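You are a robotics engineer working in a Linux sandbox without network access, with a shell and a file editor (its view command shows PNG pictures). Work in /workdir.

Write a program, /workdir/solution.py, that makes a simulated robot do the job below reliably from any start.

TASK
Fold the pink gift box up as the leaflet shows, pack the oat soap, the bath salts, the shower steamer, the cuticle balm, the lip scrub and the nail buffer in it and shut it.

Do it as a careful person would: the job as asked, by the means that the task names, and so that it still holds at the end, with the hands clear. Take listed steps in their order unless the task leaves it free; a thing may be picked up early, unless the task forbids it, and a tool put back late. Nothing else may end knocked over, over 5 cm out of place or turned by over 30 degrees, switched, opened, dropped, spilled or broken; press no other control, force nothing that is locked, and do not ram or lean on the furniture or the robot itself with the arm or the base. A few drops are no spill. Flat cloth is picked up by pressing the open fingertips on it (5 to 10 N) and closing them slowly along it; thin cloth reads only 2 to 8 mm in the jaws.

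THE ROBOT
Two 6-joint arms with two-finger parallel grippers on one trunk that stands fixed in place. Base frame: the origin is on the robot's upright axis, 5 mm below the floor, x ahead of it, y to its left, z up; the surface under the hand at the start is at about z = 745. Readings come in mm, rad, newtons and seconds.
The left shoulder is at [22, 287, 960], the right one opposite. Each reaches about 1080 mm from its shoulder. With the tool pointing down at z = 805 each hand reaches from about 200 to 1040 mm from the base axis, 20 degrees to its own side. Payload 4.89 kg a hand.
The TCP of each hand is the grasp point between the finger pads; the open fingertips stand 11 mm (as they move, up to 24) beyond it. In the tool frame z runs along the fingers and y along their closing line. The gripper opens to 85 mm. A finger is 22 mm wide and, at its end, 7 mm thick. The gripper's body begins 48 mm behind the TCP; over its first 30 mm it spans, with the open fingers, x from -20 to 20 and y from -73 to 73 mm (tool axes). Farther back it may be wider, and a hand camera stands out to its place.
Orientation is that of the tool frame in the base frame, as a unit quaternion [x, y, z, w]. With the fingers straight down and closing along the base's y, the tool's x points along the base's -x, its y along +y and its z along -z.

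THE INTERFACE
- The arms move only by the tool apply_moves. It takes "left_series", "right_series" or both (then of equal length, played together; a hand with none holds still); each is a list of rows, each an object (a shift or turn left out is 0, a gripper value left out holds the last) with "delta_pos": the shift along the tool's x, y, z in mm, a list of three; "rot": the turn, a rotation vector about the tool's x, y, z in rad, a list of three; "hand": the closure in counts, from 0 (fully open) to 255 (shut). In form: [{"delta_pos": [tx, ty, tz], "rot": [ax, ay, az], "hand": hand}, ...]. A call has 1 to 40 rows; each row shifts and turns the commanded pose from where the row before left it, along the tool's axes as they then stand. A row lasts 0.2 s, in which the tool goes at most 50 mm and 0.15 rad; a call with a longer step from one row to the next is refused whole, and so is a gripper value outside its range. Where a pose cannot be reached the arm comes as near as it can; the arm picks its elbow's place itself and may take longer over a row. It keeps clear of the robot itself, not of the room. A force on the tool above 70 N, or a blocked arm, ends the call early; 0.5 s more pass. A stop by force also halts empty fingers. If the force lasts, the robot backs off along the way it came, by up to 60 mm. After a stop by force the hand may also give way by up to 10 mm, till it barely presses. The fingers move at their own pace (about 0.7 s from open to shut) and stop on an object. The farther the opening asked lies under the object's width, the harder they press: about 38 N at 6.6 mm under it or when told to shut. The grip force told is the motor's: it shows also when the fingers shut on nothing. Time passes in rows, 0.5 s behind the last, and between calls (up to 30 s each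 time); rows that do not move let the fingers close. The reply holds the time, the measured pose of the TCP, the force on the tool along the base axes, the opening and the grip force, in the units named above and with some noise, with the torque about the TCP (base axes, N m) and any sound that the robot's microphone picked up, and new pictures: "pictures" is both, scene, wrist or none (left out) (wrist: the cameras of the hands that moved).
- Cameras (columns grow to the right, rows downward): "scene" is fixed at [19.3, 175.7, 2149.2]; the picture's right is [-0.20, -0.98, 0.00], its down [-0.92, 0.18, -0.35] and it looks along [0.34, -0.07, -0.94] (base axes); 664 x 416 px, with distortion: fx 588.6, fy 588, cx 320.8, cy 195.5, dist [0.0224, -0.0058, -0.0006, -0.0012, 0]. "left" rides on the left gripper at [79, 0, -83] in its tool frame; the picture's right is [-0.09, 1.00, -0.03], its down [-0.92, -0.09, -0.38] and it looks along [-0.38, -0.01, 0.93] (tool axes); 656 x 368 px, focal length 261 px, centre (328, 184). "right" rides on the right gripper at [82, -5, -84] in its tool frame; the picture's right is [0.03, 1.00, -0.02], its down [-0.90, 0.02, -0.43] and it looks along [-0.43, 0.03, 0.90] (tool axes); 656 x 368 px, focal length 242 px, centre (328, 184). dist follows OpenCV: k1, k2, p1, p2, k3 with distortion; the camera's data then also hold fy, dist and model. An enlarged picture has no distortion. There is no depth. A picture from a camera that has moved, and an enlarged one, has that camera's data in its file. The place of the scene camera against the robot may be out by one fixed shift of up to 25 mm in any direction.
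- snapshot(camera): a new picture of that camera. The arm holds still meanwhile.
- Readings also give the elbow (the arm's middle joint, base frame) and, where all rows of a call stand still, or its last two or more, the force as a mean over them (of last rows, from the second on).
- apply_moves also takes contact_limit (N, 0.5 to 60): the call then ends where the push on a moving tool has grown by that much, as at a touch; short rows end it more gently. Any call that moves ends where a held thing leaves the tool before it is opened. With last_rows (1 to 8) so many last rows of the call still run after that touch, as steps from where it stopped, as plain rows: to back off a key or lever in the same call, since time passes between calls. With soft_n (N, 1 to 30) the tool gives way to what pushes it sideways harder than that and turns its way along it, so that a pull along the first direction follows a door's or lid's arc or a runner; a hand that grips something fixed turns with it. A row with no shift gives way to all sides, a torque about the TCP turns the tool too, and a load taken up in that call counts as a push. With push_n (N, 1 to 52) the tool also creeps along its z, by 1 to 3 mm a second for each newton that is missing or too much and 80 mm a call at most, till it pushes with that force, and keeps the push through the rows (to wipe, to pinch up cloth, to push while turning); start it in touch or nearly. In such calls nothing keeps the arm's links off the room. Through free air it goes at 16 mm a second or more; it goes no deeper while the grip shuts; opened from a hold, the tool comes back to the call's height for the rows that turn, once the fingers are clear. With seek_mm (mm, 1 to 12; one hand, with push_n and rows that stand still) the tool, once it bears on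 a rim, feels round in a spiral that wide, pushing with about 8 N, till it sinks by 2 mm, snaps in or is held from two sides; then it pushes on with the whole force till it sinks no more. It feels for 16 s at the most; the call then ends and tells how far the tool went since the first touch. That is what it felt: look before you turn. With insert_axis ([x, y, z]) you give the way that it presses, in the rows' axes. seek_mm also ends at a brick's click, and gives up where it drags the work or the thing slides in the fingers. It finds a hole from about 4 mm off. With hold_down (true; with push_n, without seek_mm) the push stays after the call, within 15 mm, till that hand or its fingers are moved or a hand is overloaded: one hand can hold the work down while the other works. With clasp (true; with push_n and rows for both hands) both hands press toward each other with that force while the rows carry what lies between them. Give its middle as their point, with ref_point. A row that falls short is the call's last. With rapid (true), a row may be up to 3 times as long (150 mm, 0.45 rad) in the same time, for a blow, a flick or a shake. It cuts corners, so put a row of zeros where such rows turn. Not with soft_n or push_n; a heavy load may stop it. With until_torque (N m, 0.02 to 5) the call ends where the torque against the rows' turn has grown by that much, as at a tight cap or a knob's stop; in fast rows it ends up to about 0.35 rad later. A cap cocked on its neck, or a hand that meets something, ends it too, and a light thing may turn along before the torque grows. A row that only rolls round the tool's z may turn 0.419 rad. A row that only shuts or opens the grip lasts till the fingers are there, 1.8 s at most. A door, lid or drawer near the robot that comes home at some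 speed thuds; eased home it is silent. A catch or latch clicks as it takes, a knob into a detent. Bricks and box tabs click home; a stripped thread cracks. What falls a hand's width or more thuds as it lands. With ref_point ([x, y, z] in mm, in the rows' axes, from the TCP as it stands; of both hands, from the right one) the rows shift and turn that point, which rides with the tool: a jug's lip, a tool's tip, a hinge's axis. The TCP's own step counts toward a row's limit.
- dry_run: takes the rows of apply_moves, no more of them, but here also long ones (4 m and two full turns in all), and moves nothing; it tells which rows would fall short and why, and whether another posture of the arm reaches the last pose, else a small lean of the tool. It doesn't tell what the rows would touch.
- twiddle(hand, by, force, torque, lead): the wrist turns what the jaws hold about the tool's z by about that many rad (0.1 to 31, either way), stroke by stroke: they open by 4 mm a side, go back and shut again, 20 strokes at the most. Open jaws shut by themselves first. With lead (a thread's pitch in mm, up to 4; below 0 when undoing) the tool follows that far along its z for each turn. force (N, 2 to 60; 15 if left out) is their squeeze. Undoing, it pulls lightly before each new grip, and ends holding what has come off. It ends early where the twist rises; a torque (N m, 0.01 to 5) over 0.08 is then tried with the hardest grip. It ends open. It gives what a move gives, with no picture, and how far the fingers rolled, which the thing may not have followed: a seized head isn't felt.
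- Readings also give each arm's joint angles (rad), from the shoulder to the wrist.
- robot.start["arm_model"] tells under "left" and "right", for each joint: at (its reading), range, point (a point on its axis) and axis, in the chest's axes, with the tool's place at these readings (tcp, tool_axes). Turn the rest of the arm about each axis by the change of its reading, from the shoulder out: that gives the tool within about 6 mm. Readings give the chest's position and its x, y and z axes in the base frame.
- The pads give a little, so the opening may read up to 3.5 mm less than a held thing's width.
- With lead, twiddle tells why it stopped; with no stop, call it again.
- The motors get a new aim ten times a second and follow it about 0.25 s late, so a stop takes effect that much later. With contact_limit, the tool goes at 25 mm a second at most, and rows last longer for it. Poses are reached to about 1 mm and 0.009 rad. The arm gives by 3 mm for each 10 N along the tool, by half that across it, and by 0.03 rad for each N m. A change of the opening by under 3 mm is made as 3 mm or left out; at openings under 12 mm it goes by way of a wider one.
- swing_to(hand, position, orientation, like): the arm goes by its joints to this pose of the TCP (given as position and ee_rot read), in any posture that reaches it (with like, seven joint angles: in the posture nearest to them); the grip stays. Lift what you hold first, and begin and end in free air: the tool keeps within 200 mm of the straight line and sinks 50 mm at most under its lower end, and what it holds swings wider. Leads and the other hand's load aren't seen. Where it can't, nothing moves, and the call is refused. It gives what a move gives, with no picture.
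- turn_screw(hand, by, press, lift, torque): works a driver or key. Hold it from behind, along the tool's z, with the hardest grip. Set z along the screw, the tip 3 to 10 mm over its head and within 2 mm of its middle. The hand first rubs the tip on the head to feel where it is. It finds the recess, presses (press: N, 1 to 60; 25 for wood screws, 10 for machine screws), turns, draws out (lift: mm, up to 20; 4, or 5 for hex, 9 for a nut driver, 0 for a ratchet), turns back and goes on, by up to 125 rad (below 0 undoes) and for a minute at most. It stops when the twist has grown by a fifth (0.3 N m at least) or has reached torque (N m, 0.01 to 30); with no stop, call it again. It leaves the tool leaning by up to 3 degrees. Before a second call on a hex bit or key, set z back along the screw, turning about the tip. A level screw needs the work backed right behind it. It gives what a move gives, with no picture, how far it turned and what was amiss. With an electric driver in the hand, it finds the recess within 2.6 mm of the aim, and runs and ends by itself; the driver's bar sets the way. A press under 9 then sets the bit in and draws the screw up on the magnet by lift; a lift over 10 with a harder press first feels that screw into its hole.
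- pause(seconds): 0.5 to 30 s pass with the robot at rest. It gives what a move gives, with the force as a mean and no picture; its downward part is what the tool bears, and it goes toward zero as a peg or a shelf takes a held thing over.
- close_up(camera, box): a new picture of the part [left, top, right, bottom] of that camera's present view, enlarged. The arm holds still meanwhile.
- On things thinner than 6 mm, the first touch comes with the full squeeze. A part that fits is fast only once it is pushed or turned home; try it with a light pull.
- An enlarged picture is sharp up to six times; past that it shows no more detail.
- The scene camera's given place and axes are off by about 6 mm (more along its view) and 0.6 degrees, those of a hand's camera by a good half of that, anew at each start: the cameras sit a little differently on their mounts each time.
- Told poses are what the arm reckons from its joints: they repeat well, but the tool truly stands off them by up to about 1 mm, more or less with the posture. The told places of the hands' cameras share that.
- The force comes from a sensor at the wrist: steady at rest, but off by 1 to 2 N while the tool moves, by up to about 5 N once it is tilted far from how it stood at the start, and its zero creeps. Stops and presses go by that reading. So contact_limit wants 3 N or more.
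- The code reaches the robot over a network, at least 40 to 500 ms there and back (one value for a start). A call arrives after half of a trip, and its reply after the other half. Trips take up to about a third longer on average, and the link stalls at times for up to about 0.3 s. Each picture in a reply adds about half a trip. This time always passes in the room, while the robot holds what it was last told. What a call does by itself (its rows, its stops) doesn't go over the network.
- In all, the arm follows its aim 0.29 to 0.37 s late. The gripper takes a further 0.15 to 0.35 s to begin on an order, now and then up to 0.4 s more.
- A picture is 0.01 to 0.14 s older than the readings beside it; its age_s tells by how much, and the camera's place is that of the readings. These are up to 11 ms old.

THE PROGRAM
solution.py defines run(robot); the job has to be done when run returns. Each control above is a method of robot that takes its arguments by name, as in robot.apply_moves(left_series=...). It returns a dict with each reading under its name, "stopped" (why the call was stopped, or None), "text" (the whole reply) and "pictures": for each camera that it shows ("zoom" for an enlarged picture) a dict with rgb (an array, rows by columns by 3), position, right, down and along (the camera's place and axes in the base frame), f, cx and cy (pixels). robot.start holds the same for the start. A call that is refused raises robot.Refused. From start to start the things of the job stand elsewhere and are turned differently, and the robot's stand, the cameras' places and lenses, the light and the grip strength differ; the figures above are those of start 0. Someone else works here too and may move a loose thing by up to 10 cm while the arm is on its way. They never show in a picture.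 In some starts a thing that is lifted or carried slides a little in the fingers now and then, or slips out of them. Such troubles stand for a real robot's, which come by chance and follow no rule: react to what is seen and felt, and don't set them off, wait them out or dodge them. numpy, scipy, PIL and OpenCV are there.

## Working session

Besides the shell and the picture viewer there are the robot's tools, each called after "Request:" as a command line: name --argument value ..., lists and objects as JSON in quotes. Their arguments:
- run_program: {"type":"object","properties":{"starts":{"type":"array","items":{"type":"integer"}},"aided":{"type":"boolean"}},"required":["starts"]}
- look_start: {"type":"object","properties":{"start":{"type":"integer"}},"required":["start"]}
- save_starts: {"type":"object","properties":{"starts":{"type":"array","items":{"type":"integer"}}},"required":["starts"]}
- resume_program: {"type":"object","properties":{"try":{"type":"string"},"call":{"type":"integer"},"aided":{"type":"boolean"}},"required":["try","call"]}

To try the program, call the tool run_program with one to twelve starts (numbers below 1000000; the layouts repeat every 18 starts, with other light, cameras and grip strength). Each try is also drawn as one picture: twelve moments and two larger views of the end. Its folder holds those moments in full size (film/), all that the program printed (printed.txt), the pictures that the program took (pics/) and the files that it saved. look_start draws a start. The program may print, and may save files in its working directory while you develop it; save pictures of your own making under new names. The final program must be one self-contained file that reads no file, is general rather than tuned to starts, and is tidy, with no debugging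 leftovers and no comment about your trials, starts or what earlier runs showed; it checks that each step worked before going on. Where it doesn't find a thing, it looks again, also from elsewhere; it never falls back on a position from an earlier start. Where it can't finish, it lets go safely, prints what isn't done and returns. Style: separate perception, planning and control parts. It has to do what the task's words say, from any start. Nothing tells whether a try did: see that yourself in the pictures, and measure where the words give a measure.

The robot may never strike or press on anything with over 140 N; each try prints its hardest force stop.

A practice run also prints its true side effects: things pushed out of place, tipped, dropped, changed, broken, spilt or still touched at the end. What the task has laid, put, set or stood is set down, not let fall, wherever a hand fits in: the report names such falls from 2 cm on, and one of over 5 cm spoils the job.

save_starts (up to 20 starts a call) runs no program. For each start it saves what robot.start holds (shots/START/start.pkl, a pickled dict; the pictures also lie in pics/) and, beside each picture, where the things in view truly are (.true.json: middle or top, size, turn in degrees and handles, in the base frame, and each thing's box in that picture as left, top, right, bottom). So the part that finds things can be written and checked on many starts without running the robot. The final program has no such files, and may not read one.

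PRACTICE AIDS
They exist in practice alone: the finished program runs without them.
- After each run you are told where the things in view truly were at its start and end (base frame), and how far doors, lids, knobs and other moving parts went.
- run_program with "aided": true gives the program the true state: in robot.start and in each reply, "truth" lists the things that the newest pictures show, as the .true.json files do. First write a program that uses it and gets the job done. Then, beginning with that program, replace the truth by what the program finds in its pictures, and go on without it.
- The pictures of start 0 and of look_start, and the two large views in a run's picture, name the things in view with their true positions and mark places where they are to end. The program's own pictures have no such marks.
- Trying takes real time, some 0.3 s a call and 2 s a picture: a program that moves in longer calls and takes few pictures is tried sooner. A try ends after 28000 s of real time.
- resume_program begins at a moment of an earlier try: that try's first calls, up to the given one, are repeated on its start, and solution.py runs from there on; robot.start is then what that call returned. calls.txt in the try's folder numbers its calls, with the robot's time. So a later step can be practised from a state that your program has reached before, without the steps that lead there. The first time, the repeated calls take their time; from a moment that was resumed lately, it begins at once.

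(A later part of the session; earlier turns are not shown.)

Request:
run_program --starts '[2009,2006,1998,2004,2007,2027,2005,2012,2010,2011,2001,2015]' --aided true

```text
start 2009: the program ran to its end; ended at 127 s after 55 calls; force stops 0; side effects: none; picture: runs/076_start2009/film.png
truly, at the start (base frame, mm): pink gift box middle [420.0, 267.0, 734.0], turned -2.0 degrees; oat soap middle [278.0, 14.0, 749.0], turned 98.0 degrees; pink gift box inside top [420.0, 268.0, 735.0], turned -2.0 degrees; bath salts middle [292.0, -81.0, 751.0], turned -6.0 degrees; shower steamer middle [374.0, 17.0, 751.0], turned -8.0 degrees; cuticle balm middle [346.0, -77.0, 748.0], turned -128.0 degrees; lip scrub middle [448.0, -21.0, 749.0], turned -39.0 degrees; nail buffer middle [460.0, -74.0, 750.0], turned 115.0 degrees; coral towel middle [589.0, -270.0, 755.0], its own corners [[549.0, -157.0, 739.0], [510.0, -264.0, 740.0], [489.0, -383.0, 741.0], [581.0, -176.0, 776.0]], 29% lying open; gift box leaflet middle [712.0, 248.0, 866.0], turned -90.0 degrees; pink gift box right back ear middle [546.0, 378.0, 734.0], turned to 0.0 degrees (shut 90.0, open 0.0); pink gift box right side middle [542.0, 263.0, 734.0], turned to 0.0 degrees (shut 90.0, open 0.0); pink gift box back wall middle [424.0, 383.0, 734.0], turned to -0.0 degrees (shut 90.0, open 0.0); gift board middle [370.0, -43.0, 736.0], turned -90.0 degrees; pink gift box right lid wing middle [541.0, 495.0, 734.0], turned to 0.0 degrees (shut 90.0, open 0.0); pink gift box lid middle [427.0, 495.0, 734.0], turned to 0.0 degrees (shut 90.0, open 0.0)
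truly, at the end (base frame, mm): pink gift box middle [420.0, 267.0, 734.0], turned -2.0 degrees; oat soap middle [278.0, 14.0, 749.0], turned 98.0 degrees; pink gift box inside top [420.0, 268.0, 735.0], turned -2.0 degrees; bath salts middle [292.0, -81.0, 751.0], turned -6.0 degrees; shower steamer middle [374.0, 17.0, 751.0], turned -8.0 degrees; cuticle balm middle [346.0, -77.0, 748.0], turned -128.0 degrees; lip scrub middle [448.0, -21.0, 749.0], turned -39.0 degrees; nail buffer middle [460.0, -74.0, 750.0], turned 115.0 degrees; coral towel middle [589.0, -270.0, 755.0], its own corners [[549.0, -157.0, 739.0], [510.0, -264.0, 740.0], [489.0, -383.0, 741.0], [581.0, -176.0, 776.0]], 29% lying open; pink gift box right lid wing middle [541.0, 495.0, 734.0], turned to 0.0 degrees (shut 90.0, open 0.0); pink gift box lid middle [428.0, 495.0, 734.0], turned to -0.0 degrees (shut 90.0, open 0.0); pink gift box right back ear middle [546.0, 378.0, 734.0], turned to 0.0 degrees (shut 90.0, open 0.0); gift board middle [370.0, -43.0, 736.0], turned -90.0 degrees; pink gift box back wall middle [424.0, 383.0, 734.0], turned to 0.0 degrees (shut 90.0, open 0.0)
truly, parts that move: pink gift box right back ear turns from 90 (shut) to 0 (open) degrees: 0 at the start, 0 to 0 on the way, 0 at the end; pink gift box right side turns from 90 (shut) to 0 (open) degrees: 0 at the start, 0 to 0 on the way, 0 at the end; pink gift box back wall turns from 90 (shut) to 0 (open) degrees: -0 at the start, -0 to -0 on the way, 0 at the end; pink gift box right lid wing turns from 90 (shut) to 0 (open) degrees: 0 at the start, 0 to 0 on the way, 0 at the end; pink gift box lid turns from 90 (shut) to 0 (open) degrees: 0 at the start, 0 to 0 on the way, -0 at the end; pink gift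 box right front ear turns from 90 (shut) to 0 (open) degrees: -0 at the start, -0 to -0 on the way, 0 at the end; pink gift box front wall turns from 90 (shut) to 0 (open) degrees: -0 at the start, -0 to -0 on the way, 0 at the end; pink gift box left side turns from 90 (shut) to 0 (open) degrees: 0 at the start, 0 to 0 on the way, 0 at the end
['32@72 setback: the right hand has no free way\n', '42@95 setback: the right hand has no free way\n', '52@116 setback: the right hand has no free way\n', '54@120 not done, because the hands have no room: fold the side walls up; turn the front ea']

start 2006: the program ran to its end; ended at 1431 s after 731 calls; force stops 0; side effects: none; picture: runs/076_start2006/film.png
truly, at the start (base frame, mm): pink gift box middle [467.0, 229.0, 738.0], turned -4.0 degrees; oat soap middle [439.0, -43.0, 754.0], turned -131.0 degrees; pink gift box inside top [468.0, 230.0, 739.0], turned -4.0 degrees; bath salts middle [516.0, -63.0, 755.0], turned -105.0 degrees; shower steamer middle [474.0, -147.0, 755.0], turned -10.0 degrees; cuticle balm middle [387.0, -109.0, 753.0], turned -128.0 degrees; lip scrub middle [426.0, -222.0, 754.0], turned -68.0 degrees; nail buffer middle [346.0, -217.0, 755.0], turned -158.0 degrees; gift box leaflet middle [786.0, 237.0, 869.0], turned -102.0 degrees; pink gift box right side middle [589.0, 220.0, 738.0], turned to 0.0 degrees (shut 90.0, open 0.0); pink gift box right front ear middle [580.0, 104.0, 738.0], turned to -0.0 degrees (shut 90.0, open 0.0); pink gift box right back ear middle [598.0, 335.0, 738.0], turned to 0.0 degrees (shut 90.0, open 0.0); pink gift box front wall middle [459.0, 114.0, 738.0], turned to -0.0 degrees (shut 90.0, open 0.0); pink gift box back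 wall middle [476.0, 345.0, 738.0], turned to -0.0 degrees (shut 90.0, open 0.0); pink gift box wall top middle [456.0, 85.0, 738.0], turned to -0.0 degrees (shut 90.0, open 0.0); gift board middle [423.0, -141.0, 740.0], turned 152.0 degrees
truly, at the end (base frame, mm): pink gift box inside top [495.0, 232.0, 739.0], turned -2.0 degrees; gift board middle [423.0, -141.0, 740.0], turned 152.0 degrees; coral towel middle [646.0, -333.0, 758.0], its own corners [[616.0, -217.0, 743.0], [568.0, -321.0, 743.0], [538.0, -438.0, 744.0], [646.0, -239.0, 779.0]], 29% lying open; pink gift box back wall middle [499.0, 321.0, 764.0], turned to 88.8 degrees (shut 90.0, open 0.0)
truly, parts that move: pink gift box right side turns from 90 (shut) to 0 (open) degrees: 0 at the start, 0 to 154 on the way, 89.9 at the end; pink gift box right front ear turns from 90 (shut) to 0 (open) degrees: -0 at the start, -46.5 to 154.5 on the way, 89.6 at the end; pink gift box right back ear turns from 90 (shut) to 0 (open) degrees: 0 at the start, -46.5 to 154.8 on the way, 91.1 at the end; pink gift box front wall turns from 90 (shut) to 0 (open) degrees: -0 at the start, -0.1 to 90.5 on the way, 89.5 at the end; pink gift box back wall turns from 90 (shut) to 0 (open) degrees: -0 at the start, -0.4 to 88.8 on the way, 88.8 at the end; pink gift box wall top turns from 90 (shut) to 0 (open) degrees: -0 at the start, -0.5 to 99.6 on the way, 88.6 at the end; pink gift box lid turns from 90 (shut) to 0 (open) degrees: 0 at the start, -2.2 to 93.2 on the way, 93.2 at the end; pink gift box lid flap turns from 90 (shut) to 0 (open) degrees: 0 at the start, 0 to 134.8 on the way, 86.8 at the end
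['577@1169 setback with the cuticle balm: the grip was amiss\n']

start 1998: the program ran to its end; ended at 1325 s after 697 calls; force stops 0; side effects: none; picture: runs/076_start1998/film.png
truly, at the start (base frame, mm): pink gift box middle [510.0, 239.0, 746.0], turned -16.0 degrees; pink gift box inside top [511.0, 240.0, 747.0], turned -16.0 degrees; bath salts middle [354.0, -210.0, 763.0], turned 35.0 degrees; shower steamer middle [461.0, -165.0, 763.0], turned 127.0 degrees; cuticle balm middle [434.0, -243.0, 759.0], turned 177.0 degrees; lip scrub middle [558.0, -169.0, 762.0], turned -105.0 degrees; nail buffer middle [518.0, -228.0, 762.0], turned 142.0 degrees; pink gift box right front ear middle [596.0, 93.0, 746.0], turned to -0.0 degrees (shut 90.0, open 0.0); coral towel middle [668.0, -413.0, 766.0], its own corners [[636.0, -298.0, 751.0], [589.0, -402.0, 751.0], [561.0, -520.0, 752.0], [666.0, -319.0, 787.0]], 29% lying open; gift box leaflet middle [853.0, 50.0, 877.0], turned -107.0 degrees; pink gift box right side middle [628.0, 205.0, 746.0], turned to 0.0 degrees (shut 90.0, open 0.0); pink gift box front wall middle [479.0, 127.0, 746.0], turned to -0.0 degrees (shut 90.0, open 0.0); pink gift box wall top middle [471.0, 100.0, 746.0], turned to -0.0 degrees (shut 90.0, open 0.0); pink gift box inner wall middle [463.0, 73.0, 746.0], turned to 0.0 degrees (shut 90.0, open 0.0); pink gift box right back ear middle [659.0, 316.0, 746.0], turned to 0.0 degrees (shut 90.0, open 0.0); pink gift box back wall middle [542.0, 350.0, 746.0], turned to -0.0 degrees (shut 90.0, open 0.0)
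truly, at the end (base frame, mm): pink gift box middle [507.0, 242.0, 746.0], turned -6.0 degrees; gift board middle [451.0, -192.0, 748.0], turned -95.0 degrees; coral towel middle [668.0, -413.0, 766.0], its own corners [[636.0, -298.0, 751.0], [589.0, -402.0, 751.0], [561.0, -520.0, 752.0], [666.0, -319.0, 787.0]], 29% lying open; pink gift box back wall middle [517.0, 332.0, 772.0], turned to 87.8 degrees (shut 90.0, open 0.0); pink gift box lid middle [508.0, 247.0, 797.0], turned to 92.6 degrees (shut 90.0, open 0.0)
truly, parts that move: pink gift box right front ear turns from 90 (shut) to 0 (open) degrees: -0 at the start, -39.7 to 151.7 on the way, 89.6 at the end; pink gift box right side turns from 90 (shut) to 0 (open) degrees: 0 at the start, 0 to 152.4 on the way, 90.1 at the end; pink gift box front wall turns from 90 (shut) to 0 (open) degrees: -0 at the start, -0.3 to 90.6 on the way, 89.5 at the end; pink gift box wall top turns from 90 (shut) to 0 (open) degrees: -0 at the start, -1.2 to 103 on the way, 88.4 at the end; pink gift box inner wall turns from 90 (shut) to 0 (open) degrees: 0 at the start, -0.9 to 105.9 on the way, 90.8 at the end; pink gift box right back ear turns from 90 (shut) to 0 (open) degrees: 0 at the start, -39.7 to 155.8 on the way, 91 at the end; pink gift box back wall turns from 90 (shut) to 0 (open) degrees: -0 at the start, -0.2 to 87.8 on the way, 87.8 at the end; pink gift box left lid wing turns from 90 (shut) to 0 (open) degrees: 0 at the start, 0 to 155.8 on the way, 93.2 at the end
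['603@1150 setback with the shower steamer: the grip was amiss\n']

start 2004: the program ran to its end; ended at 1254 s after 599 calls; force stops 0; side effects: none; picture: runs/076_start2004/film.png
truly, at the start (base frame, mm): pink gift box middle [471.0, 97.0, 738.0], turned 1.0 degrees; oat soap middle [409.0, -171.0, 753.0], turned 84.0 degrees; pink gift box inside top [471.0, 98.0, 739.0], turned 1.0 degrees; bath salts middle [410.0, -234.0, 755.0], turned -143.0 degrees; shower steamer middle [474.0, -192.0, 755.0], turned -153.0 degrees; cuticle balm middle [477.0, -263.0, 752.0], turned 123.0 degrees; lip scrub middle [562.0, -190.0, 755.0], turned -54.0 degrees; nail buffer middle [561.0, -247.0, 754.0], turned 106.0 degrees; coral towel middle [645.0, -448.0, 758.0], its own corners [[607.0, -334.0, 743.0], [566.0, -441.0, 743.0], [543.0, -560.0, 744.0], [638.0, -354.0, 779.0]], 29% lying open; gift board middle [490.0, -209.0, 740.0], turned -93.0 degrees; pink gift box right side middle [593.0, 99.0, 738.0], turned to 0.0 degrees (shut 90.0, open 0.0); pink gift box right front ear middle [594.0, -18.0, 738.0], turned to -0.0 degrees (shut 90.0, open 0.0); gift box leaflet middle [800.0, -25.0, 870.0], turned -98.0 degrees; pink gift box front wall middle [472.0, -19.0, 738.0], turned to -0.0 degrees (shut 90.0, open 0.0); pink gift box wall top middle [473.0, -47.0, 738.0], turned to -0.0 degrees (shut 90.0, open 0.0); pink gift box inner wall middle [473.0, -75.0, 738.0], turned to -0.0 degrees (shut 90.0, open 0.0)
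truly, at the end (base frame, mm): gift board middle [490.0, -209.0, 740.0], turned -93.0 degrees; pink gift box wall top middle [473.0, -35.0, 790.0], turned to 88.8 degrees (shut 90.0, open 0.0); coral towel middle [645.0, -448.0, 758.0], its own corners [[607.0, -334.0, 743.0], [566.0, -441.0, 743.0], [543.0, -560.0, 744.0], [638.0, -354.0, 779.0]], 29% lying open; pink gift box front wall middle [473.0, -37.0, 764.0], turned to 89.5 degrees (shut 90.0, open 0.0); pink gift box lid flap middle [473.0, -29.0, 768.0], turned to 87.6 degrees (shut 90.0, open 0.0); pink gift box inner wall middle [473.0, -32.0, 764.0], turned to 90.4 degrees (shut 90.0, open 0.0)
truly, parts that move: pink gift box right side turns from 90 (shut) to 0 (open) degrees: 0 at the start, 0 to 154.4 on the way, 90.2 at the end; pink gift box right front ear turns from 90 (shut) to 0 (open) degrees: -0 at the start, -48.2 to 151.9 on the way, 89.6 at the end; pink gift box front wall turns from 90 (shut) to 0 (open) degrees: -0 at the start, -0 to 90.5 on the way, 89.5 at the end; pink gift box wall top turns from 90 (shut) to 0 (open) degrees: -0 at the start, -0.6 to 99.7 on the way, 88.8 at the end; pink gift box inner wall turns from 90 (shut) to 0 (open) degrees: -0 at the start, -0.3 to 105.8 on the way, 90.4 at the end; pink gift box right back ear turns from 90 (shut) to 0 (open) degrees: 0 at the start, -48.2 to 156.2 on the way, 91 at the end; pink gift box lid flap turns from 90 (shut) to 0 (open) degrees: 0 at the start, 0 to 135.6 on the way, 87.6 at the end; pink gift box right lid wing turns from 90 (shut) to 0 (open) degrees: 0 at the start, 0 to 156.2 on the way, 93.2 at the end
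[]

start 2007: the program ran to its end; ended at 1186 s after 636 calls; force stops 0; side effects: none; picture: runs/076_start2007/film.png
truly, at the start (base frame, mm): pink gift box middle [640.0, 192.0, 736.0], turned 6.0 degrees; oat soap middle [556.0, -88.0, 752.0], turned 32.0 degrees; pink gift box inside top [639.0, 193.0, 737.0], turned 6.0 degrees; bath salts middle [559.0, -170.0, 754.0], turned 64.0 degrees; shower steamer middle [621.0, -116.0, 753.0], turned -39.0 degrees; cuticle balm middle [635.0, -201.0, 751.0], turned 93.0 degrees; lip scrub middle [730.0, -97.0, 753.0], turned -72.0 degrees; nail buffer middle [740.0, -189.0, 752.0], turned 29.0 degrees; coral towel middle [848.0, -366.0, 757.0], its own corners [[799.0, -257.0, 741.0], [768.0, -367.0, 742.0], [757.0, -488.0, 743.0], [832.0, -274.0, 778.0]], 29% lying open; pink gift box left side middle [518.0, 179.0, 736.0], turned to 0.0 degrees (shut 90.0, open 0.0); pink gift box left back ear middle [507.0, 294.0, 736.0], turned to 0.0 degrees (shut 90.0, open 0.0); gift board middle [639.0, -139.0, 738.0], turned -98.0 degrees; pink gift box back wall middle [628.0, 307.0, 736.0], turned to -0.0 degrees (shut 90.0, open 0.0); pink gift box left front ear middle [530.0, 64.0, 736.0], turned to -0.0 degrees (shut 90.0, open 0.0); pink gift box left lid wing middle [503.0, 411.0, 736.0], turned to 0.0 degrees (shut 90.0, open 0.0); pink gift box front wall middle [651.0, 77.0, 736.0], turned to -0.0 degrees (shut 90.0, open 0.0)
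truly, at the end (base frame, mm): gift board middle [639.0, -139.0, 738.0], turned -98.0 degrees
truly, parts that move: pink gift box left side turns from 90 (shut) to 0 (open) degrees: 0 at the start, 0 to 156 on the way, 90.4 at the end; pink gift box left back ear turns from 90 (shut) to 0 (open) degrees: 0 at the start, -54.3 to 156.1 on the way, 91.1 at the end; pink gift box back wall turns from 90 (shut) to 0 (open) degrees: -0 at the start, -0.1 to 87.8 on the way, 87.8 at the end; pink gift box left front ear turns from 90 (shut) to 0 (open) degrees: -0 at the start, -54.3 to 153.5 on the way, 89.6 at the end; pink gift box left lid wing turns from 90 (shut) to 0 (open) degrees: 0 at the start, 0 to 157 on the way, 93.6 at the end; pink gift box front wall turns from 90 (shut) to 0 (open) degrees: -0 at the start, -0 to 90.5 on the way, 89.5 at the end; pink gift box wall top turns from 90 (shut) to 0 (open) degrees: -0 at the start, -0.3 to 99.8 on the way, 88.5 at the end; pink gift box right side turns from 90 (shut) to 0 (open) degrees: 0 at the start, 0 to 153.8 on the way, 90.6 at the end
[]

start 2027: the program ran to its end; ended at 132 s after 55 calls; force stops 0; side effects: none; picture: runs/076_start2027/film.png
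truly, at the start (base frame, mm): pink gift box middle [420.0, 267.0, 734.0], turned -2.0 degrees; oat soap middle [278.0, 14.0, 749.0], turned 98.0 degrees; pink gift box inside top [420.0, 268.0, 735.0], turned -2.0 degrees; bath salts middle [292.0, -81.0, 751.0], turned -6.0 degrees; shower steamer middle [374.0, 17.0, 751.0], turned -8.0 degrees; cuticle balm middle [346.0, -77.0, 748.0], turned -128.0 degrees; lip scrub middle [448.0, -21.0, 749.0], turned -39.0 degrees; nail buffer middle [460.0, -74.0, 750.0], turned 115.0 degrees; coral towel middle [589.0, -270.0, 755.0], its own corners [[549.0, -157.0, 739.0], [510.0, -264.0, 740.0], [489.0, -383.0, 741.0], [581.0, -176.0, 776.0]], 29% lying open; pink gift box right back ear middle [546.0, 378.0, 734.0], turned to 0.0 degrees (shut 90.0, open 0.0); pink gift box back wall middle [424.0, 383.0, 734.0], turned to -0.0 degrees (shut 90.0, open 0.0); gift box leaflet middle [712.0, 248.0, 866.0], turned -90.0 degrees; pink gift box right side middle [542.0, 263.0, 734.0], turned to 0.0 degrees (shut 90.0, open 0.0); gift board middle [370.0, -43.0, 736.0], turned -90.0 degrees; pink gift box right lid wing middle [541.0, 495.0, 734.0], turned to 0.0 degrees (shut 90.0, open 0.0); pink gift box lid middle [427.0, 495.0, 734.0], turned to 0.0 degrees (shut 90.0, open 0.0)
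truly, at the end (base frame, mm): pink gift box middle [420.0, 267.0, 734.0], turned -2.0 degrees; oat soap middle [278.0, 14.0, 749.0], turned 98.0 degrees; pink gift box inside top [420.0, 268.0, 735.0], turned -2.0 degrees; bath salts middle [292.0, -81.0, 751.0], turned -6.0 degrees; shower steamer middle [374.0, 17.0, 751.0], turned -8.0 degrees; cuticle balm middle [346.0, -77.0, 748.0], turned -128.0 degrees; lip scrub middle [448.0, -21.0, 749.0], turned -39.0 degrees; nail buffer middle [460.0, -74.0, 750.0], turned 115.0 degrees; coral towel middle [589.0, -270.0, 755.0], its own corners [[549.0, -157.0, 739.0], [510.0, -264.0, 740.0], [489.0, -383.0, 741.0], [581.0, -176.0, 776.0]], 29% lying open; pink gift box right lid wing middle [540.0, 495.0, 734.0], turned to 0.0 degrees (shut 90.0, open 0.0); pink gift box lid middle [427.0, 495.0, 734.0], turned to 0.0 degrees (shut 90.0, open 0.0); pink gift box right back ear middle [545.0, 378.0, 734.0], turned to 0.0 degrees (shut 90.0, open 0.0); gift board middle [370.0, -43.0, 736.0], turned -90.0 degrees; pink gift box back wall middle [424.0, 383.0, 734.0], turned to -0.0 degrees (shut 90.0, open 0.0)
truly, parts that move: pink gift box right back ear turns from 90 (shut) to 0 (open) degrees: 0 at the start, 0 to 0 on the way, 0 at the end; pink gift box back wall turns from 90 (shut) to 0 (open) degrees: -0 at the start, -0 to -0 on the way, -0 at the end; pink gift box right side turns from 90 (shut) to 0 (open) degrees: 0 at the start, 0 to 0 on the way, 0 at the end; pink gift box right lid wing turns from 90 (shut) to 0 (open) degrees: 0 at the start, 0 to 0 on the way, 0 at the end; pink gift box lid turns from 90 (shut) to 0 (open) degrees: 0 at the start, 0 to 0 on the way, 0 at the end; pink gift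 box right front ear turns from 90 (shut) to 0 (open) degrees: -0 at the start, -0 to -0 on the way, 0 at the end; pink gift box front wall turns from 90 (shut) to 0 (open) degrees: -0 at the start, -0 to -0 on the way, 0 at the end; pink gift box left side turns from 90 (shut) to 0 (open) degrees: 0 at the start, 0 to 0 on the way, 0 at the end
['33@75 setback: the right hand has no free way\n', '43@99 setback: the right hand has no free way\n', '52@120 setback: the right hand has no free way\n', '54@124 not done, because the hands have no room: fold the side walls up; turn the front ea']

start 2005: the program ran to its end; ended at 797 s after 487 calls; force stops 0; side effects: none; picture: runs/076_start2005/film.png
truly, at the start (base frame, mm): pink gift box middle [331.0, 104.0, 738.0], turned 5.0 degrees; oat soap middle [389.0, -135.0, 755.0], turned 85.0 degrees; pink gift box inside top [330.0, 105.0, 739.0], turned 5.0 degrees; bath salts middle [321.0, -138.0, 756.0], turned -83.0 degrees; shower steamer middle [371.0, -247.0, 755.0], turned 137.0 degrees; cuticle balm middle [307.0, -259.0, 753.0], turned -96.0 degrees; lip scrub middle [373.0, -334.0, 754.0], turned -37.0 degrees; nail buffer middle [310.0, -322.0, 754.0], turned 66.0 degrees; gift box leaflet middle [754.0, 55.0, 870.0], turned -99.0 degrees; pink gift box right front ear middle [463.0, -1.0, 738.0], turned to -0.0 degrees (shut 90.0, open 0.0); coral towel middle [580.0, -449.0, 759.0], its own corners [[538.0, -336.0, 743.0], [501.0, -445.0, 743.0], [483.0, -564.0, 744.0], [570.0, -355.0, 780.0]], 29% lying open; pink gift box right side middle [452.0, 115.0, 738.0], turned to 0.0 degrees (shut 90.0, open 0.0); pink gift box front wall middle [341.0, -12.0, 738.0], turned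 to -0.0 degrees (shut 90.0, open 0.0); pink gift box wall top middle [344.0, -40.0, 738.0], turned to -0.0 degrees (shut 90.0, open 0.0); pink gift box right back ear middle [441.0, 229.0, 738.0], turned to 0.0 degrees (shut 90.0, open 0.0); pink gift box inner wall middle [347.0, -68.0, 738.0], turned to -0.0 degrees (shut 90.0, open 0.0)
truly, at the end (base frame, mm): pink gift box middle [436.0, 145.0, 738.0], turned -7.0 degrees; oat soap middle [389.0, -135.0, 755.0], turned 85.0 degrees; pink gift box inside top [436.0, 146.0, 739.0], turned -7.0 degrees; bath salts middle [321.0, -138.0, 756.0], turned -83.0 degrees; shower steamer middle [371.0, -247.0, 755.0], turned 137.0 degrees; cuticle balm middle [307.0, -259.0, 753.0], turned -96.0 degrees; lip scrub middle [373.0, -334.0, 754.0], turned -37.0 degrees; nail buffer middle [310.0, -322.0, 754.0], turned 66.0 degrees; gift board middle [344.0, -251.0, 740.0], turned 176.0 degrees; coral towel middle [580.0, -449.0, 759.0], its own corners [[538.0, -336.0, 743.0], [501.0, -445.0, 743.0], [483.0, -564.0, 744.0], [570.0, -355.0, 780.0]], 29% lying open; pink gift box lid flap middle [477.0, 478.0, 738.0], turned to 0.0 degrees (shut 90.0, open 0.0); pink gift box lid middle [464.0, 371.0, 738.0], turned to 0.0 degrees (shut 90.0, open 0.0)
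truly, parts that move: pink gift box right front ear turns from 90 (shut) to 0 (open) degrees: -0 at the start, -49.4 to -0 on the way, -25.9 at the end; pink gift box right side turns from 90 (shut) to 0 (open) degrees: 0 at the start, 0 to 154.7 on the way, 89.8 at the end; pink gift box front wall turns from 90 (shut) to 0 (open) degrees: -0 at the start, -0 to -0 on the way, 0 at the end; pink gift box wall top turns from 90 (shut) to 0 (open) degrees: -0 at the start, -0 to -0 on the way, -0 at the end; pink gift box right back ear turns from 90 (shut) to 0 (open) degrees: 0 at the start, -49.3 to 0 on the way, -25.9 at the end; pink gift box inner wall turns from 90 (shut) to 0 (open) degrees: -0 at the start, -0 to -0 on the way, 0 at the end; pink gift box left side turns from 90 (shut) to 0 (open) degrees: -0 at the start, -0 to 12.2 on the way, 0 at the end; pink gift box back wall turns from 90 (shut) to 0 (open) degrees: -0 at the start, -0 to -0 on the way, -0 at the end
["177@321 setback: the card's edge kept slipping off the finger\n", "281@479 setback: the card's edge kept slipping off the finger\n", "380@631 setback: the card's edge kept slipping off the finger\n", "483@785 setback: the card's edge kept slipping off the finger\n"]

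start 2012: the program ran to its end; ended at 1274 s after 595 calls; force stops 0; side effects: none; picture: runs/076_start2012/film.png
truly, at the start (base frame, mm): pink gift box middle [383.0, 185.0, 742.0], turned -12.0 degrees; oat soap middle [314.0, -64.0, 758.0], turned 99.0 degrees; pink gift box inside top [383.0, 186.0, 743.0], turned -12.0 degrees; bath salts middle [296.0, -124.0, 759.0], turned -55.0 degrees; shower steamer middle [500.0, -114.0, 758.0], turned -29.0 degrees; cuticle balm middle [377.0, -142.0, 756.0], turned -129.0 degrees; lip scrub middle [394.0, -73.0, 757.0], turned 99.0 degrees; nail buffer middle [461.0, -169.0, 758.0], turned -67.0 degrees; coral towel middle [621.0, -360.0, 763.0], its own corners [[579.0, -248.0, 747.0], [541.0, -356.0, 747.0], [523.0, -475.0, 748.0], [611.0, -266.0, 784.0]], 29% lying open; gift box leaflet middle [721.0, 200.0, 874.0], turned -82.0 degrees; gift board middle [394.0, -123.0, 744.0], turned -103.0 degrees; pink gift box right back ear middle [527.0, 271.0, 742.0], turned to 0.0 degrees (shut 90.0, open 0.0); pink gift box right side middle [502.0, 158.0, 742.0], turned to 0.0 degrees (shut 90.0, open 0.0); pink gift box right lid wing middle [543.0, 386.0, 742.0], turned to 0.0 degrees (shut 90.0, open 0.0); pink gift box back wall middle [408.0, 298.0, 742.0], turned to -0.0 degrees (shut 90.0, open 0.0); pink gift box right front ear middle [477.0, 45.0, 742.0], turned to -0.0 degrees (shut 90.0, open 0.0)
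truly, at the end (base frame, mm): pink gift box inside top [385.0, 188.0, 743.0], turned -19.0 degrees; coral towel middle [621.0, -360.0, 763.0], its own corners [[579.0, -248.0, 747.0], [541.0, -356.0, 747.0], [523.0, -475.0, 748.0], [611.0, -266.0, 784.0]], 29% lying open; gift board middle [394.0, -122.0, 744.0], turned -103.0 degrees
truly, parts that move: pink gift box right back ear turns from 90 (shut) to 0 (open) degrees: 0 at the start, -42.9 to 155.7 on the way, 90.9 at the end; pink gift box right side turns from 90 (shut) to 0 (open) degrees: 0 at the start, 0 to 153.2 on the way, 90.3 at the end; pink gift box right lid wing turns from 90 (shut) to 0 (open) degrees: 0 at the start, 0 to 154.9 on the way, 92.5 at the end; pink gift box back wall turns from 90 (shut) to 0 (open) degrees: -0 at the start, -0.1 to 87.8 on the way, 87.8 at the end; pink gift box right front ear turns from 90 (shut) to 0 (open) degrees: -0 at the start, -43 to 153.5 on the way, 89.6 at the end; pink gift box lid turns from 90 (shut) to 0 (open) degrees: 0 at the start, -2.2 to 91.7 on the way, 91.7 at the end; pink gift box lid flap turns from 90 (shut) to 0 (open) degrees: 0 at the start, 0 to 135.8 on the way, 88 at the end; pink gift box front wall turns from 90 (shut) to 0 (open) degrees: -0 at the start, -0.2 to 90.6 on the way, 89.5 at the end
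[]

start 2010: the program ran to its end; ended at 1145 s after 657 calls; force stops 0; side effects: none; picture: runs/076_start2010/film.png
truly, at the start (base frame, mm): pink gift box middle [802.0, 130.0, 744.0], turned 25.0 degrees; oat soap middle [774.0, -57.0, 762.0], turned -178.0 degrees; pink gift box inside top [802.0, 131.0, 745.0], turned 25.0 degrees; bath salts middle [777.0, -128.0, 762.0], turned -69.0 degrees; shower steamer middle [848.0, -64.0, 762.0], turned -66.0 degrees; cuticle balm middle [955.0, -66.0, 759.0], turned -142.0 degrees; lip scrub middle [851.0, -122.0, 761.0], turned 114.0 degrees; nail buffer middle [928.0, -144.0, 760.0], turned -92.0 degrees; pink gift box left lid wing middle [602.0, 292.0, 744.0], turned to 0.0 degrees (shut 90.0, open 0.0); pink gift box left back ear middle [643.0, 183.0, 744.0], turned to 0.0 degrees (shut 90.0, open 0.0); pink gift box lid middle [706.0, 336.0, 744.0], turned to 0.0 degrees (shut 90.0, open 0.0); pink gift box back wall middle [753.0, 235.0, 744.0], turned to 0.0 degrees (shut 90.0, open 0.0); pink gift box lid flap middle [660.0, 434.0, 744.0], turned to -0.0 degrees (shut 90.0, open 0.0); pink gift box left side middle [692.0, 78.0, 744.0], turned to 0.1 degrees (shut 90.0, open 0.0); gift board middle [855.0, -109.0, 747.0], turned -99.0 degrees; pink gift box left front ear middle [742.0, -27.0, 744.0], turned to 0.0 degrees (shut 90.0, open 0.0)
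truly, at the end (base frame, mm): pink gift box middle [754.0, 186.0, 744.0], turned 23.0 degrees; oat soap middle [793.0, -60.0, 761.0], turned 179.0 degrees; pink gift box inside top [753.0, 187.0, 745.0], turned 23.0 degrees; bath salts middle [792.0, -131.0, 761.0], turned -71.0 degrees; shower steamer middle [866.0, -69.0, 761.0], turned -68.0 degrees; cuticle balm middle [973.0, -76.0, 759.0], turned -144.0 degrees; lip scrub middle [867.0, -128.0, 761.0], turned 112.0 degrees; nail buffer middle [943.0, -152.0, 760.0], turned -94.0 degrees; pink gift box lid flap middle [625.0, 496.0, 744.0], turned to 0.0 degrees (shut 90.0, open 0.0)
truly, parts that move: pink gift box left lid wing turns from 90 (shut) to 0 (open) degrees: 0 at the start, 0 to 0 on the way, 0 at the end; pink gift box left back ear turns from 90 (shut) to 0 (open) degrees: 0 at the start, -42.9 to 0.3 on the way, -21.7 at the end; pink gift box lid turns from 90 (shut) to 0 (open) degrees: 0 at the start, 0 to 0 on the way, -0 at the end; pink gift box back wall turns from 90 (shut) to 0 (open) degrees: 0 at the start, -0.1 to 0.1 on the way, 0 at the end; pink gift box lid flap turns from 90 (shut) to 0 (open) degrees: -0 at the start, -0 to -0 on the way, 0 at the end; pink gift box left side turns from 90 (shut) to 0 (open) degrees: 0.1 at the start, 0 to 153.1 on the way, 86.2 at the end; pink gift box left front ear turns from 90 (shut) to 0 (open) degrees: 0 at the start, -42.9 to 153 on the way, 89.7 at the end; pink gift box right lid wing turns from 90 (shut) to 0 (open) degrees: -0 at the start, -0 to -0 on the way, -0 at the end
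["297@620 setback: the card's edge kept slipping off the finger\n", "415@790 setback: the card's edge kept slipping off the finger\n", "534@964 setback: the card's edge kept slipping off the finger\n", "653@1134 setback: the card's edge kept slipping off the finger\n"]

start 2011: the program ran to its end; ended at 1616 s after 817 calls; force stops 0; side effects: none; picture: runs/076_start2011/film.png
truly, at the start (base frame, mm): pink gift box middle [840.0, 261.0, 736.0], turned -8.0 degrees; oat soap middle [685.0, -210.0, 753.0], turned -6.0 degrees; pink gift box inside top [840.0, 262.0, 737.0], turned -8.0 degrees; bath salts middle [753.0, -259.0, 755.0], turned -80.0 degrees; shower steamer middle [689.0, -130.0, 754.0], turned -96.0 degrees; cuticle balm middle [772.0, -166.0, 750.0], turned 171.0 degrees; lip scrub middle [693.0, -55.0, 752.0], turned -108.0 degrees; nail buffer middle [777.0, -89.0, 752.0], turned -129.0 degrees; pink gift box left side middle [719.0, 279.0, 736.0], turned to 0.0 degrees (shut 90.0, open 0.0); pink gift box left front ear middle [702.0, 164.0, 736.0], turned to -0.0 degrees (shut 90.0, open 0.0); pink gift box left back ear middle [736.0, 393.0, 736.0], turned to 0.0 degrees (shut 90.0, open 0.0); gift board middle [731.0, -153.0, 738.0], turned -8.0 degrees; pink gift box front wall middle [823.0, 147.0, 736.0], turned to -0.0 degrees (shut 90.0, open 0.0); pink gift box wall top middle [819.0, 118.0, 736.0], turned to -0.0 degrees (shut 90.0, open 0.0); pink gift box inner wall middle [815.0, 91.0, 736.0], turned to -0.0 degrees (shut 90.0, open 0.0); pink gift box back wall middle [857.0, 375.0, 736.0], turned to -0.0 degrees (shut 90.0, open 0.0)
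truly, at the end (base frame, mm): 
truly, parts that move: pink gift box left side turns from 90 (shut) to 0 (open) degrees: 0 at the start, 0 to 154.6 on the way, 90.5 at the end; pink gift box left front ear turns from 90 (shut) to 0 (open) degrees: -0 at the start, -48.9 to 154.9 on the way, 89.6 at the end; pink gift box left back ear turns from 90 (shut) to 0 (open) degrees: 0 at the start, -48.9 to 157.1 on the way, 91.2 at the end; pink gift box front wall turns from 90 (shut) to 0 (open) degrees: -0 at the start, -0.4 to 90.5 on the way, 89.5 at the end; pink gift box wall top turns from 90 (shut) to 0 (open) degrees: -0 at the start, -0.2 to 102.2 on the way, 89.1 at the end; pink gift box inner wall turns from 90 (shut) to 0 (open) degrees: -0 at the start, -0.2 to 105.9 on the way, 90.1 at the end; pink gift box back wall turns from 90 (shut) to 0 (open) degrees: -0 at the start, -0.5 to 87.8 on the way, 87.8 at the end; pink gift box right side turns from 90 (shut) to 0 (open) degrees: 0 at the start, 0 to 152.8 on the way, 90.1 at the end
["353@674 setback: the card's edge kept slipping off the finger\n"]

start 2001: the program ran to its end; ended at 1293 s after 641 calls; force stops 0; side effects: none; picture: runs/076_start2001/film.png
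truly, at the start (base frame, mm): pink gift box middle [603.0, 241.0, 743.0], turned 18.0 degrees; oat soap middle [463.0, -218.0, 759.0], turned 126.0 degrees; pink gift box inside top [602.0, 242.0, 744.0], turned 18.0 degrees; bath salts middle [535.0, -243.0, 761.0], turned 15.0 degrees; shower steamer middle [510.0, -69.0, 759.0], turned -5.0 degrees; cuticle balm middle [500.0, -130.0, 757.0], turned -11.0 degrees; lip scrub middle [578.0, -150.0, 760.0], turned 147.0 degrees; nail buffer middle [575.0, -78.0, 758.0], turned 133.0 degrees; pink gift box front wall middle [638.0, 131.0, 743.0], turned to -0.0 degrees (shut 90.0, open 0.0); pink gift box wall top middle [647.0, 104.0, 743.0], turned to -0.0 degrees (shut 90.0, open 0.0); pink gift box inner wall middle [656.0, 77.0, 743.0], turned to -0.0 degrees (shut 90.0, open 0.0); pink gift box right front ear middle [755.0, 167.0, 743.0], turned to -0.0 degrees (shut 90.0, open 0.0); pink gift box right side middle [719.0, 278.0, 743.0], turned to 0.0 degrees (shut 90.0, open 0.0); pink gift box left front ear middle [523.0, 92.0, 743.0], turned to -0.0 degrees (shut 90.0, open 0.0); pink gift box left side middle [487.0, 203.0, 743.0], turned to 0.0 degrees (shut 90.0, open 0.0); pink gift box back wall middle [567.0, 351.0, 743.0], turned to -0.0 degrees (shut 90.0, open 0.0)
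truly, at the end (base frame, mm): gift board middle [520.0, -150.0, 745.0], turned -18.0 degrees; pink gift box back wall middle [556.0, 328.0, 769.0], turned to 87.8 degrees (shut 90.0, open 0.0)
truly, parts that move: pink gift box front wall turns from 90 (shut) to 0 (open) degrees: -0 at the start, -0 to 90.8 on the way, 89.5 at the end; pink gift box wall top turns from 90 (shut) to 0 (open) degrees: -0 at the start, -0.4 to 102.4 on the way, 88.6 at the end; pink gift box inner wall turns from 90 (shut) to 0 (open) degrees: -0 at the start, -0.1 to 105.9 on the way, 90.6 at the end; pink gift box right front ear turns from 90 (shut) to 0 (open) degrees: -0 at the start, -48.7 to 153.6 on the way, 89.6 at the end; pink gift box right side turns from 90 (shut) to 0 (open) degrees: 0 at the start, 0 to 154.6 on the way, 89.7 at the end; pink gift box left front ear turns from 90 (shut) to 0 (open) degrees: -0 at the start, -49.2 to 153 on the way, 89.6 at the end; pink gift box left side turns from 90 (shut) to 0 (open) degrees: 0 at the start, 0 to 154.7 on the way, 90.5 at the end; pink gift box back wall turns from 90 (shut) to 0 (open) degrees: -0 at the start, -0.1 to 87.8 on the way, 87.8 at the end
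[]

start 2015: the program ran to its end; ended at 1306 s after 619 calls; force stops 0; side effects: none; picture: runs/076_start2015/film.png
truly, at the start (base frame, mm): pink gift box middle [417.0, 233.0, 743.0], turned 14.0 degrees; oat soap middle [382.0, -219.0, 758.0], turned 150.0 degrees; pink gift box inside top [417.0, 234.0, 744.0], turned 14.0 degrees; bath salts middle [448.0, -249.0, 760.0], turned 81.0 degrees; shower steamer middle [380.0, -147.0, 761.0], turned 177.0 degrees; cuticle balm middle [467.0, -158.0, 757.0], turned 18.0 degrees; lip scrub middle [386.0, -27.0, 758.0], turned 63.0 degrees; nail buffer middle [480.0, -57.0, 758.0], turned -176.0 degrees; coral towel middle [629.0, -348.0, 764.0], its own corners [[593.0, -233.0, 748.0], [550.0, -339.0, 749.0], [526.0, -457.0, 750.0], [624.0, -253.0, 785.0]], 29% lying open; gift box leaflet middle [752.0, 126.0, 875.0], turned -100.0 degrees; gift board middle [420.0, -143.0, 745.0], turned -5.0 degrees; pink gift box right front ear middle [563.0, 148.0, 743.0], turned to -0.0 degrees (shut 90.0, open 0.0); pink gift box right side middle [536.0, 262.0, 743.0], turned to 0.0 degrees (shut 90.0, open 0.0); pink gift box right back ear middle [509.0, 373.0, 743.0], turned to 0.0 degrees (shut 90.0, open 0.0); pink gift box front wall middle [445.0, 121.0, 743.0], turned to -0.0 degrees (shut 90.0, open 0.0); pink gift box wall top middle [451.0, 93.0, 743.0], turned to -0.0 degrees (shut 90.0, open 0.0)
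truly, at the end (base frame, mm): gift board middle [420.0, -143.0, 745.0], turned -5.0 degrees; coral towel middle [629.0, -348.0, 764.0], its own corners [[593.0, -233.0, 748.0], [550.0, -339.0, 749.0], [526.0, -457.0, 750.0], [624.0, -253.0, 785.0]], 29% lying open; pink gift box back wall middle [500.0, 325.0, 769.0], turned to 89.1 degrees (shut 90.0, open 0.0)
truly, parts that move: pink gift box right front ear turns from 90 (shut) to 0 (open) degrees: -0 at the start, -42.8 to 154.2 on the way, 89.6 at the end; pink gift box right side turns from 90 (shut) to 0 (open) degrees: 0 at the start, 0 to 153.1 on the way, 90 at the end; pink gift box right back ear turns from 90 (shut) to 0 (open) degrees: 0 at the start, -42.8 to 155.9 on the way, 91.8 at the end; pink gift box front wall turns from 90 (shut) to 0 (open) degrees: -0 at the start, -0.2 to 90.5 on the way, 89.5 at the end; pink gift box wall top turns from 90 (shut) to 0 (open) degrees: -0 at the start, -0.5 to 101.5 on the way, 88.4 at the end; pink gift box right lid wing turns from 90 (shut) to 0 (open) degrees: 0 at the start, 0 to 154.6 on the way, 92.4 at the end; pink gift box back wall turns from 90 (shut) to 0 (open) degrees: -0 at the start, -0.1 to 89.1 on the way, 89.1 at the end; pink gift box left side turns from 90 (shut) to 0 (open) degrees: -0 at the start, -0 to 154.5 on the way, 90.5 at the end
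['565@1182 setback with the nail buffer: the thing slipped out\n']
```

```bash
cd /workdir; for r in runs/076_*; do echo $r $(grep -E "  lift|^[0-9@]+ (Flap|FrontLift)" $r/log.txt | awk '{ if ($2=="lift") printf "%s", ($3=="True"?"+":"-"); else printf " %s", substr($2,1,2)}'); done; for r in runs/07[12]_*; do echo $r $(grep -E "  lift|^[0-9@]+ (Flap|FrontLift)" $r/log.txt | awk '{ if ($2=="lift") printf "%s", ($3=="True"?"+":"-"); else printf " %s", substr($2,1,2)}'); done
```

```text
runs/076_start1998 Fl---+ Fl----+ Fr+ Fl-+ Fl----+ Fl--+
runs/076_start2001 Fl+ Fl-+ Fr-+ Fl-+ Fl+ Fl--+
runs/076_start2004 Fl-+ Fl--+ Fr-+ Fl-+ Fl+ Fl-+
runs/076_start2005 Fl-+ Fl-------- Fl-------- Fl-------- Fl--------
runs/076_start2006 Fl--+ Fl--+ Fr-+ Fl-+ Fl---+ Fl-+
runs/076_start2007 Fl-+ Fl----+ Fr-+ Fl+ Fl--+ Fl--+
runs/076_start2009 Fl Fl Fl Fl
runs/076_start2010 Fl+ Fl---+ Fr Fr Fr Fr
runs/076_start2011 Fl-----+ Fl-------+ Fr-------- Fl----+ Fl-+ Fl---+
runs/076_start2012 Fl+ Fl-+ Fr-+ Fl+ Fl+ Fl+
runs/076_start2015 Fl+ Fl--+ Fr-+ Fl+ Fl-+ Fl-+
runs/076_start2027 Fl Fl Fl Fl
runs/071_start19 Fl+ Fl--+ Fr-+ Fl-+ Fl--+ Fl-+
runs/071_start20 Fl-+ Fl-+ Fr-+ Fl---+ Fl-+ Fl-+
runs/071_start21 Fl-------+ Fl-----+ Fr--+ Fl---+ Fl+ Fl--+
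runs/071_start22 Fl-+ Fl+ Fr-+ Fl-+ Fl-+ Fl-----+
runs/071_start23 Fl----+ Fl-+ Fr-+ Fl----+ Fl-+ Fl-----+
runs/071_start25 Fl-+ Fl+ Fr+ Fl+ Fl-+ Fl+
runs/071_start26 Fl-+ Fl--+
runs/071_start28 Fl----+ Fl----+ Fr-------- Fl+ Fl-+ Fl-+
runs/071_start29 Fl+ Fl---+ Fr+
runs/071_start30 Fl-+ Fl Fl Fl
runs/071_start31 Fl--+ Fl-+ Fr-+ Fl---+ Fl--+ Fl+
runs/071_start33 Fl-+ Fl-+ Fr-+ Fl-+ Fl+ Fl+
runs/072_start38 Fl+ Fl--+ Fr--+ Fl+ Fl-----+ Fl--+
runs/072_start44 Fl-+ Fl---+ Fr-+ Fl---+ Fl-------- Fl--+ Fl--+
runs/072_start47 Fl Fl Fl Fl
runs/072_start48 Fl---+ Fl-+ Fr-+ Fl-+ Fl-+ Fl--+
runs/072_start50 Fl+ Fl-+ Fr+ Fl--+ Fl--+ Fl+
runs/072_start52 Fl+ Fl-+ Fr-+ Fl-+ Fl+ Fl--+
runs/072_start53 Fl-+ Fl--+ Fr-+ Fl-+ Fl---+ Fl+
runs/072_start67 Fl---+ Fl--+ Fr-+ Fl--+ Fl-+ Fl-+
```

```bash
cd /workdir && grep -v TXT runs/076_start2005/log.txt | cut -c1-150 | sed -n 5,36p; awk '($1>=78&&$1<=125)' runs/076_start2005/trace.txt | cut -c1-130
```

```text
25@56 survey at[330,102,6] err[-1.0,-1.8,0.5] z737.1 [331.0, 104.0, 738.0] {'left': array([ -0.1,   0. ,  -0.1,   2.9,   2.9, -10. ]), 'right': array(
25@56 done: find the blank and the things
25@56 STEP 1
25@56 Flap left flip m20 hold[  0. -29.] to-90/35 cam180
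28@69   touch right -1.3
31@73   press [-2. -1. 29.]
33@77   confirm 89 0.92 ['err[-0.5,-2.3,0.1]']
48@99   lift False push3.6 z-0.5
60@116   lift True push3.3 z-0.5
68@150 look 257 0.98 at[329,102,6] err[-0.5,-1.6,0.2] fw=93/92 ffe=-27/-26 fbe=-25/-26
68@150 Pinch left m20
70@155   confirm 79 0.70 ['err[2.1,-2.1,0.3]']
78@173 look 293 0.98 at[430,142,-2] err[-0.6,-1.7,0.4] ffe=-27/-26 fbe=-25/-26
78@173 Flap left m20 hold[  0. -29.] to-90/35 cam180
82@186   touch right -1.3
85@190   press [-3. -2. 31.]
87@194   confirm 111 1.00 ['err[-0.8,-0.8,0.5]']
104@219   lift False push5.2 z1.0
115@235   lift False push6.4 z1.3
125@248   lift False push6.9 z1.3
135@262   lift False push7.3 z1.6
144@274   lift False push6.7 z1.0
154@287   lift False push7.7 z1.1
164@301   lift False push8.0 z1.0
174@315   lift False push7.3 z0.8
177@321 setback: the card's edge kept slipping off the finger
180@327 look 292 0.99 at[430,142,-3] err[-1.1,-1.7,0.3] ffe=-27/-26 fbe=-25/-26
180@327 Flap left m20 hold[-10. -65.] to-0/20 cam180
184@341   touch right 0.2
186@344   press [-0. -3. 32.]
188@348   confirm 113 1.00 ['err[-0.4,-0.7,0.5]']
205@372   lift False push5.6 z0.3
81 r [  0.  -29.3   8.5] off [-1.3 -0.1 -0.4] F [-0.5  0.5  0.5] O [ 0.3 -0.2  0.1] g 0.0
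82 r [  0.  -29.3  -1.5] off [-1.4 -0.1  5.7] F [-0.6  0.8  1.2] O [ 0.  -0.4  0.1] g 0.0
83 r [ -0.1 -26.9  -3.5] off [-1.1 -1.9  6.5] F [-2.8 -5.  15.6] O [ 0.2 -0.3  0.1] g 0.0
84 r [ -0.7 -26.7  -9.2] off [-0.5 -2.2 12. ] F [-2.9 -7.8 28.7] O [ 0.1 -0.3 -0.1] g 0.0
85 r [ -1.4 -28.7  -9.6] off [ 0.1 -0.3 12.4] F [-3.3 -2.2 30.6] O [ 0.5 -0.3  0. ] g 0.0
88 l [-168.    45.    14.1] off [-0.4  0.3 -0.1] F [-0.1 -0.5 -0.7] O [-2.5 -1.5 31.4] g 0.0
89 l [-123.    45.     4.6] off [-0.1  0.1  0.1] F [-0.1  0.5  0.3] O [-2.2 -1.6 31. ] g 0.0
90 l [-123.    45.     0.6] off [-0.7 -0.3  1. ] F [0.4 0.2 2.8] O [-2.1 -2.  31.3] g 0.0
91 l [-123.    45.    -0.4] off [-0.7 -0.2  1.9] F [-0.  -2.1  6. ] O [-1.3 -1.3 31.5] g 0.0
92 l [-123.    45.    13.6] off [-0.6  0.  -0.5] F [-0.6  0.2 -0.3] O [-1.6 -2.  31.5] g 0.0
93 l [-170.    45.     3.3] off [-0.8 -0.  -0.1] F [-0.1 -0.2  0.1] O [-1.3 -1.9 31.7] g 0.0
94 l [-166.    45.     1.7] off [-0.8  0.3 -0.5] F [-0.5 -0.   0. ] O [-1.6 -1.8 31.2] g 0.0
95 l [-164.    45.     1.1] off [-1.1  0.2 -0.6] F [-0.5 -0.1  0.4] O [-1.4 -1.4 31.3] g 0.0
96 l [-162.    45.     0.9] off [-0.8  0.4 -0.1] F [-0.3 -0.1  0.3] O [-1.3 -1.2 31.5] g 0.0
97 l [-160.    45.     0.5] off [-0.5  0.4 -0.2] F [-0.4  0.2 -0.1] O [-1.4 -1.3 30.8] g 0.0
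98 l [-158.    45.     0.5] off [-0.6  0.1 -0.3] F [-0.5  0.3  0.2] O [-1.5 -1.1 31.5] g 0.0
99 l [-156.    45.     0.5] off [-1.9  0.3 -0.6] F [-5.  -0.7 -0.3] O [-1.2 -1.2 31.2] g 0.0
100 l [-154.5   45.     0.7] off [-3.2  0.3 -0.9] F [-8.1  0.4  1.2] O [-0.9 -1.3 31.1] g 0.0
101 l [-153.8   45.     1.1] off [-3.7  0.4 -1.1] F [-10.3   0.4  -0.4] O [-0.9 -1.1 31. ] g 0.0
102 l [-153.7   45.     4.3] off [-3.4  0.9 -1.9] F [-9.8  0.5 -0.9] O [-0.7 -1.  30.9] g 0.0
103 l [-152.5   45.    12.5] off [-0.7  0.5 -0.8] F [-0.1 -0.2 -0.2] O [-0.5 -1.1 31.1] g 0.0
104 l [-167.    45.    16.1] off [-0.5  0.2 -0.7] F [-0.1  0.4  0.2] O [-1.3 -0.9 31.4] g 0.0
105 l [-165.5   45.     3.3] off [-0.4  0.   0. ] F [-0.   0.5  0.1] O [-0.7 -0.3 31. ] g 0.0
106 l [-161.5   45.     1.7] off [-0.6  0.1 -0.3] F [-0.3  0.1  0. ] O [-1.2 -1.2 31.2] g 0.0
107 l [-159.5   45.     0.8] off [-1.1 -0.  -0.3] F [-0.5  0.4  0. ] O [-0.8 -1.1 30.7] g 0.0
108 l [-157.5   45.     0.7] off [-0.6  0.2 -1. ] F [-0.3  0.2  0.6] O [-0.3 -1.2 30.8] g 0.0
109 l [-155.5   45.     1.1] off [-1.8  0.2 -1.3] F [-3.8  0.4  1.1] O [-0.4 -0.9 31.1] g 0.0
110 l [-153.6   45.     1.4] off [-3.5  0.2 -1.2] F [-6.6 -0.   0.5] O [-0.1 -0.6 31.2] g 0.0
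111 l [-152.6   45.     1.4] off [-4.4  0.3 -1.6] F [-9.1  0.3  1.4] O [-0.1 -0.8 30.9] g 0.0
112 l [-152.5   45.     4.6] off [-4.2  0.3 -1.4] F [-8.6  0.2 -0.2] O [ 0.2 -0.7 30.9] g 0.0
113 l [-151.    45.    12.5] off [-4.3  0.3 -1.9] F [-10.4  -0.4  -0.6] O [ 0.4 -0.6 30.6] g 0.0
114 l [-147.1   45.    22.9] off [-0.3 -0.1 -1. ] F [-0.2 -0.2 -0.5] O [ 0.3 -0.9 30.9] g 0.0
115 l [-160.4   45.    29.9] off [-0.9  0.6 -1.2] F [-0.5  0.7  0.2] O [-0.4 -0.6 31.2] g 0.0
116 l [-165.    45.     3.3] off [-0.6  0.2 -1.1] F [-0.9  0.4  0.9] O [ 0.  -0.1 30.6] g 0.0
117 l [-161.    45.     1.7] off [-0.5 -0.  -1. ] F [-0.5 -0.3  0. ] O [ 0.3 -0.5 31.1] g 0.0
118 l [-159.    45.     1.4] off [-0.9  0.7 -0.5] F [-0.1 -0.   0.4] O [ 0.1 -0.3 30.8] g 0.0
119 l [-157.   45.    1.] off [-1.   0.4 -0.9] F [-0.5  0.4 -0.2] O [ 0.1 -0.6 31.1] g 0.0
120 l [-155.    45.     1.1] off [-1.9  0.3 -1. ] F [-3.4  0.7  0.7] O [ 0.4 -0.1 30.6] g 0.0
121 l [-153.    45.     1.2] off [-3.7  0.3 -1.2] F [-6.9  0.5  1.5] O [ 0.5 -0.2 30.6] g 0.0
122 l [-152.1   45.     1.4] off [-4.4  0.3 -1.4] F [-9.8  0.5  2.6] O [ 0.6 -0.4 30.5] g 0.0
123 l [-152.    45.     4.6] off [-4.3  0.3 -1.6] F [-8.9  0.2 -0.3] O [ 1.1 -0.5 30.2] g 0.0
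124 l [-150.6   45.    12.3] off [-1.4  0.1 -0.5] F [-0.9  0.4 -0.1] O [ 1.1 -0.2 30.5] g 0.0
125 l [-165.1   45.    16. ] off [-0.7  0.7 -0.8] F [ 0.5  0.1 -0.5] O [ 0.9 -0.1 30.7] g 0.0
```

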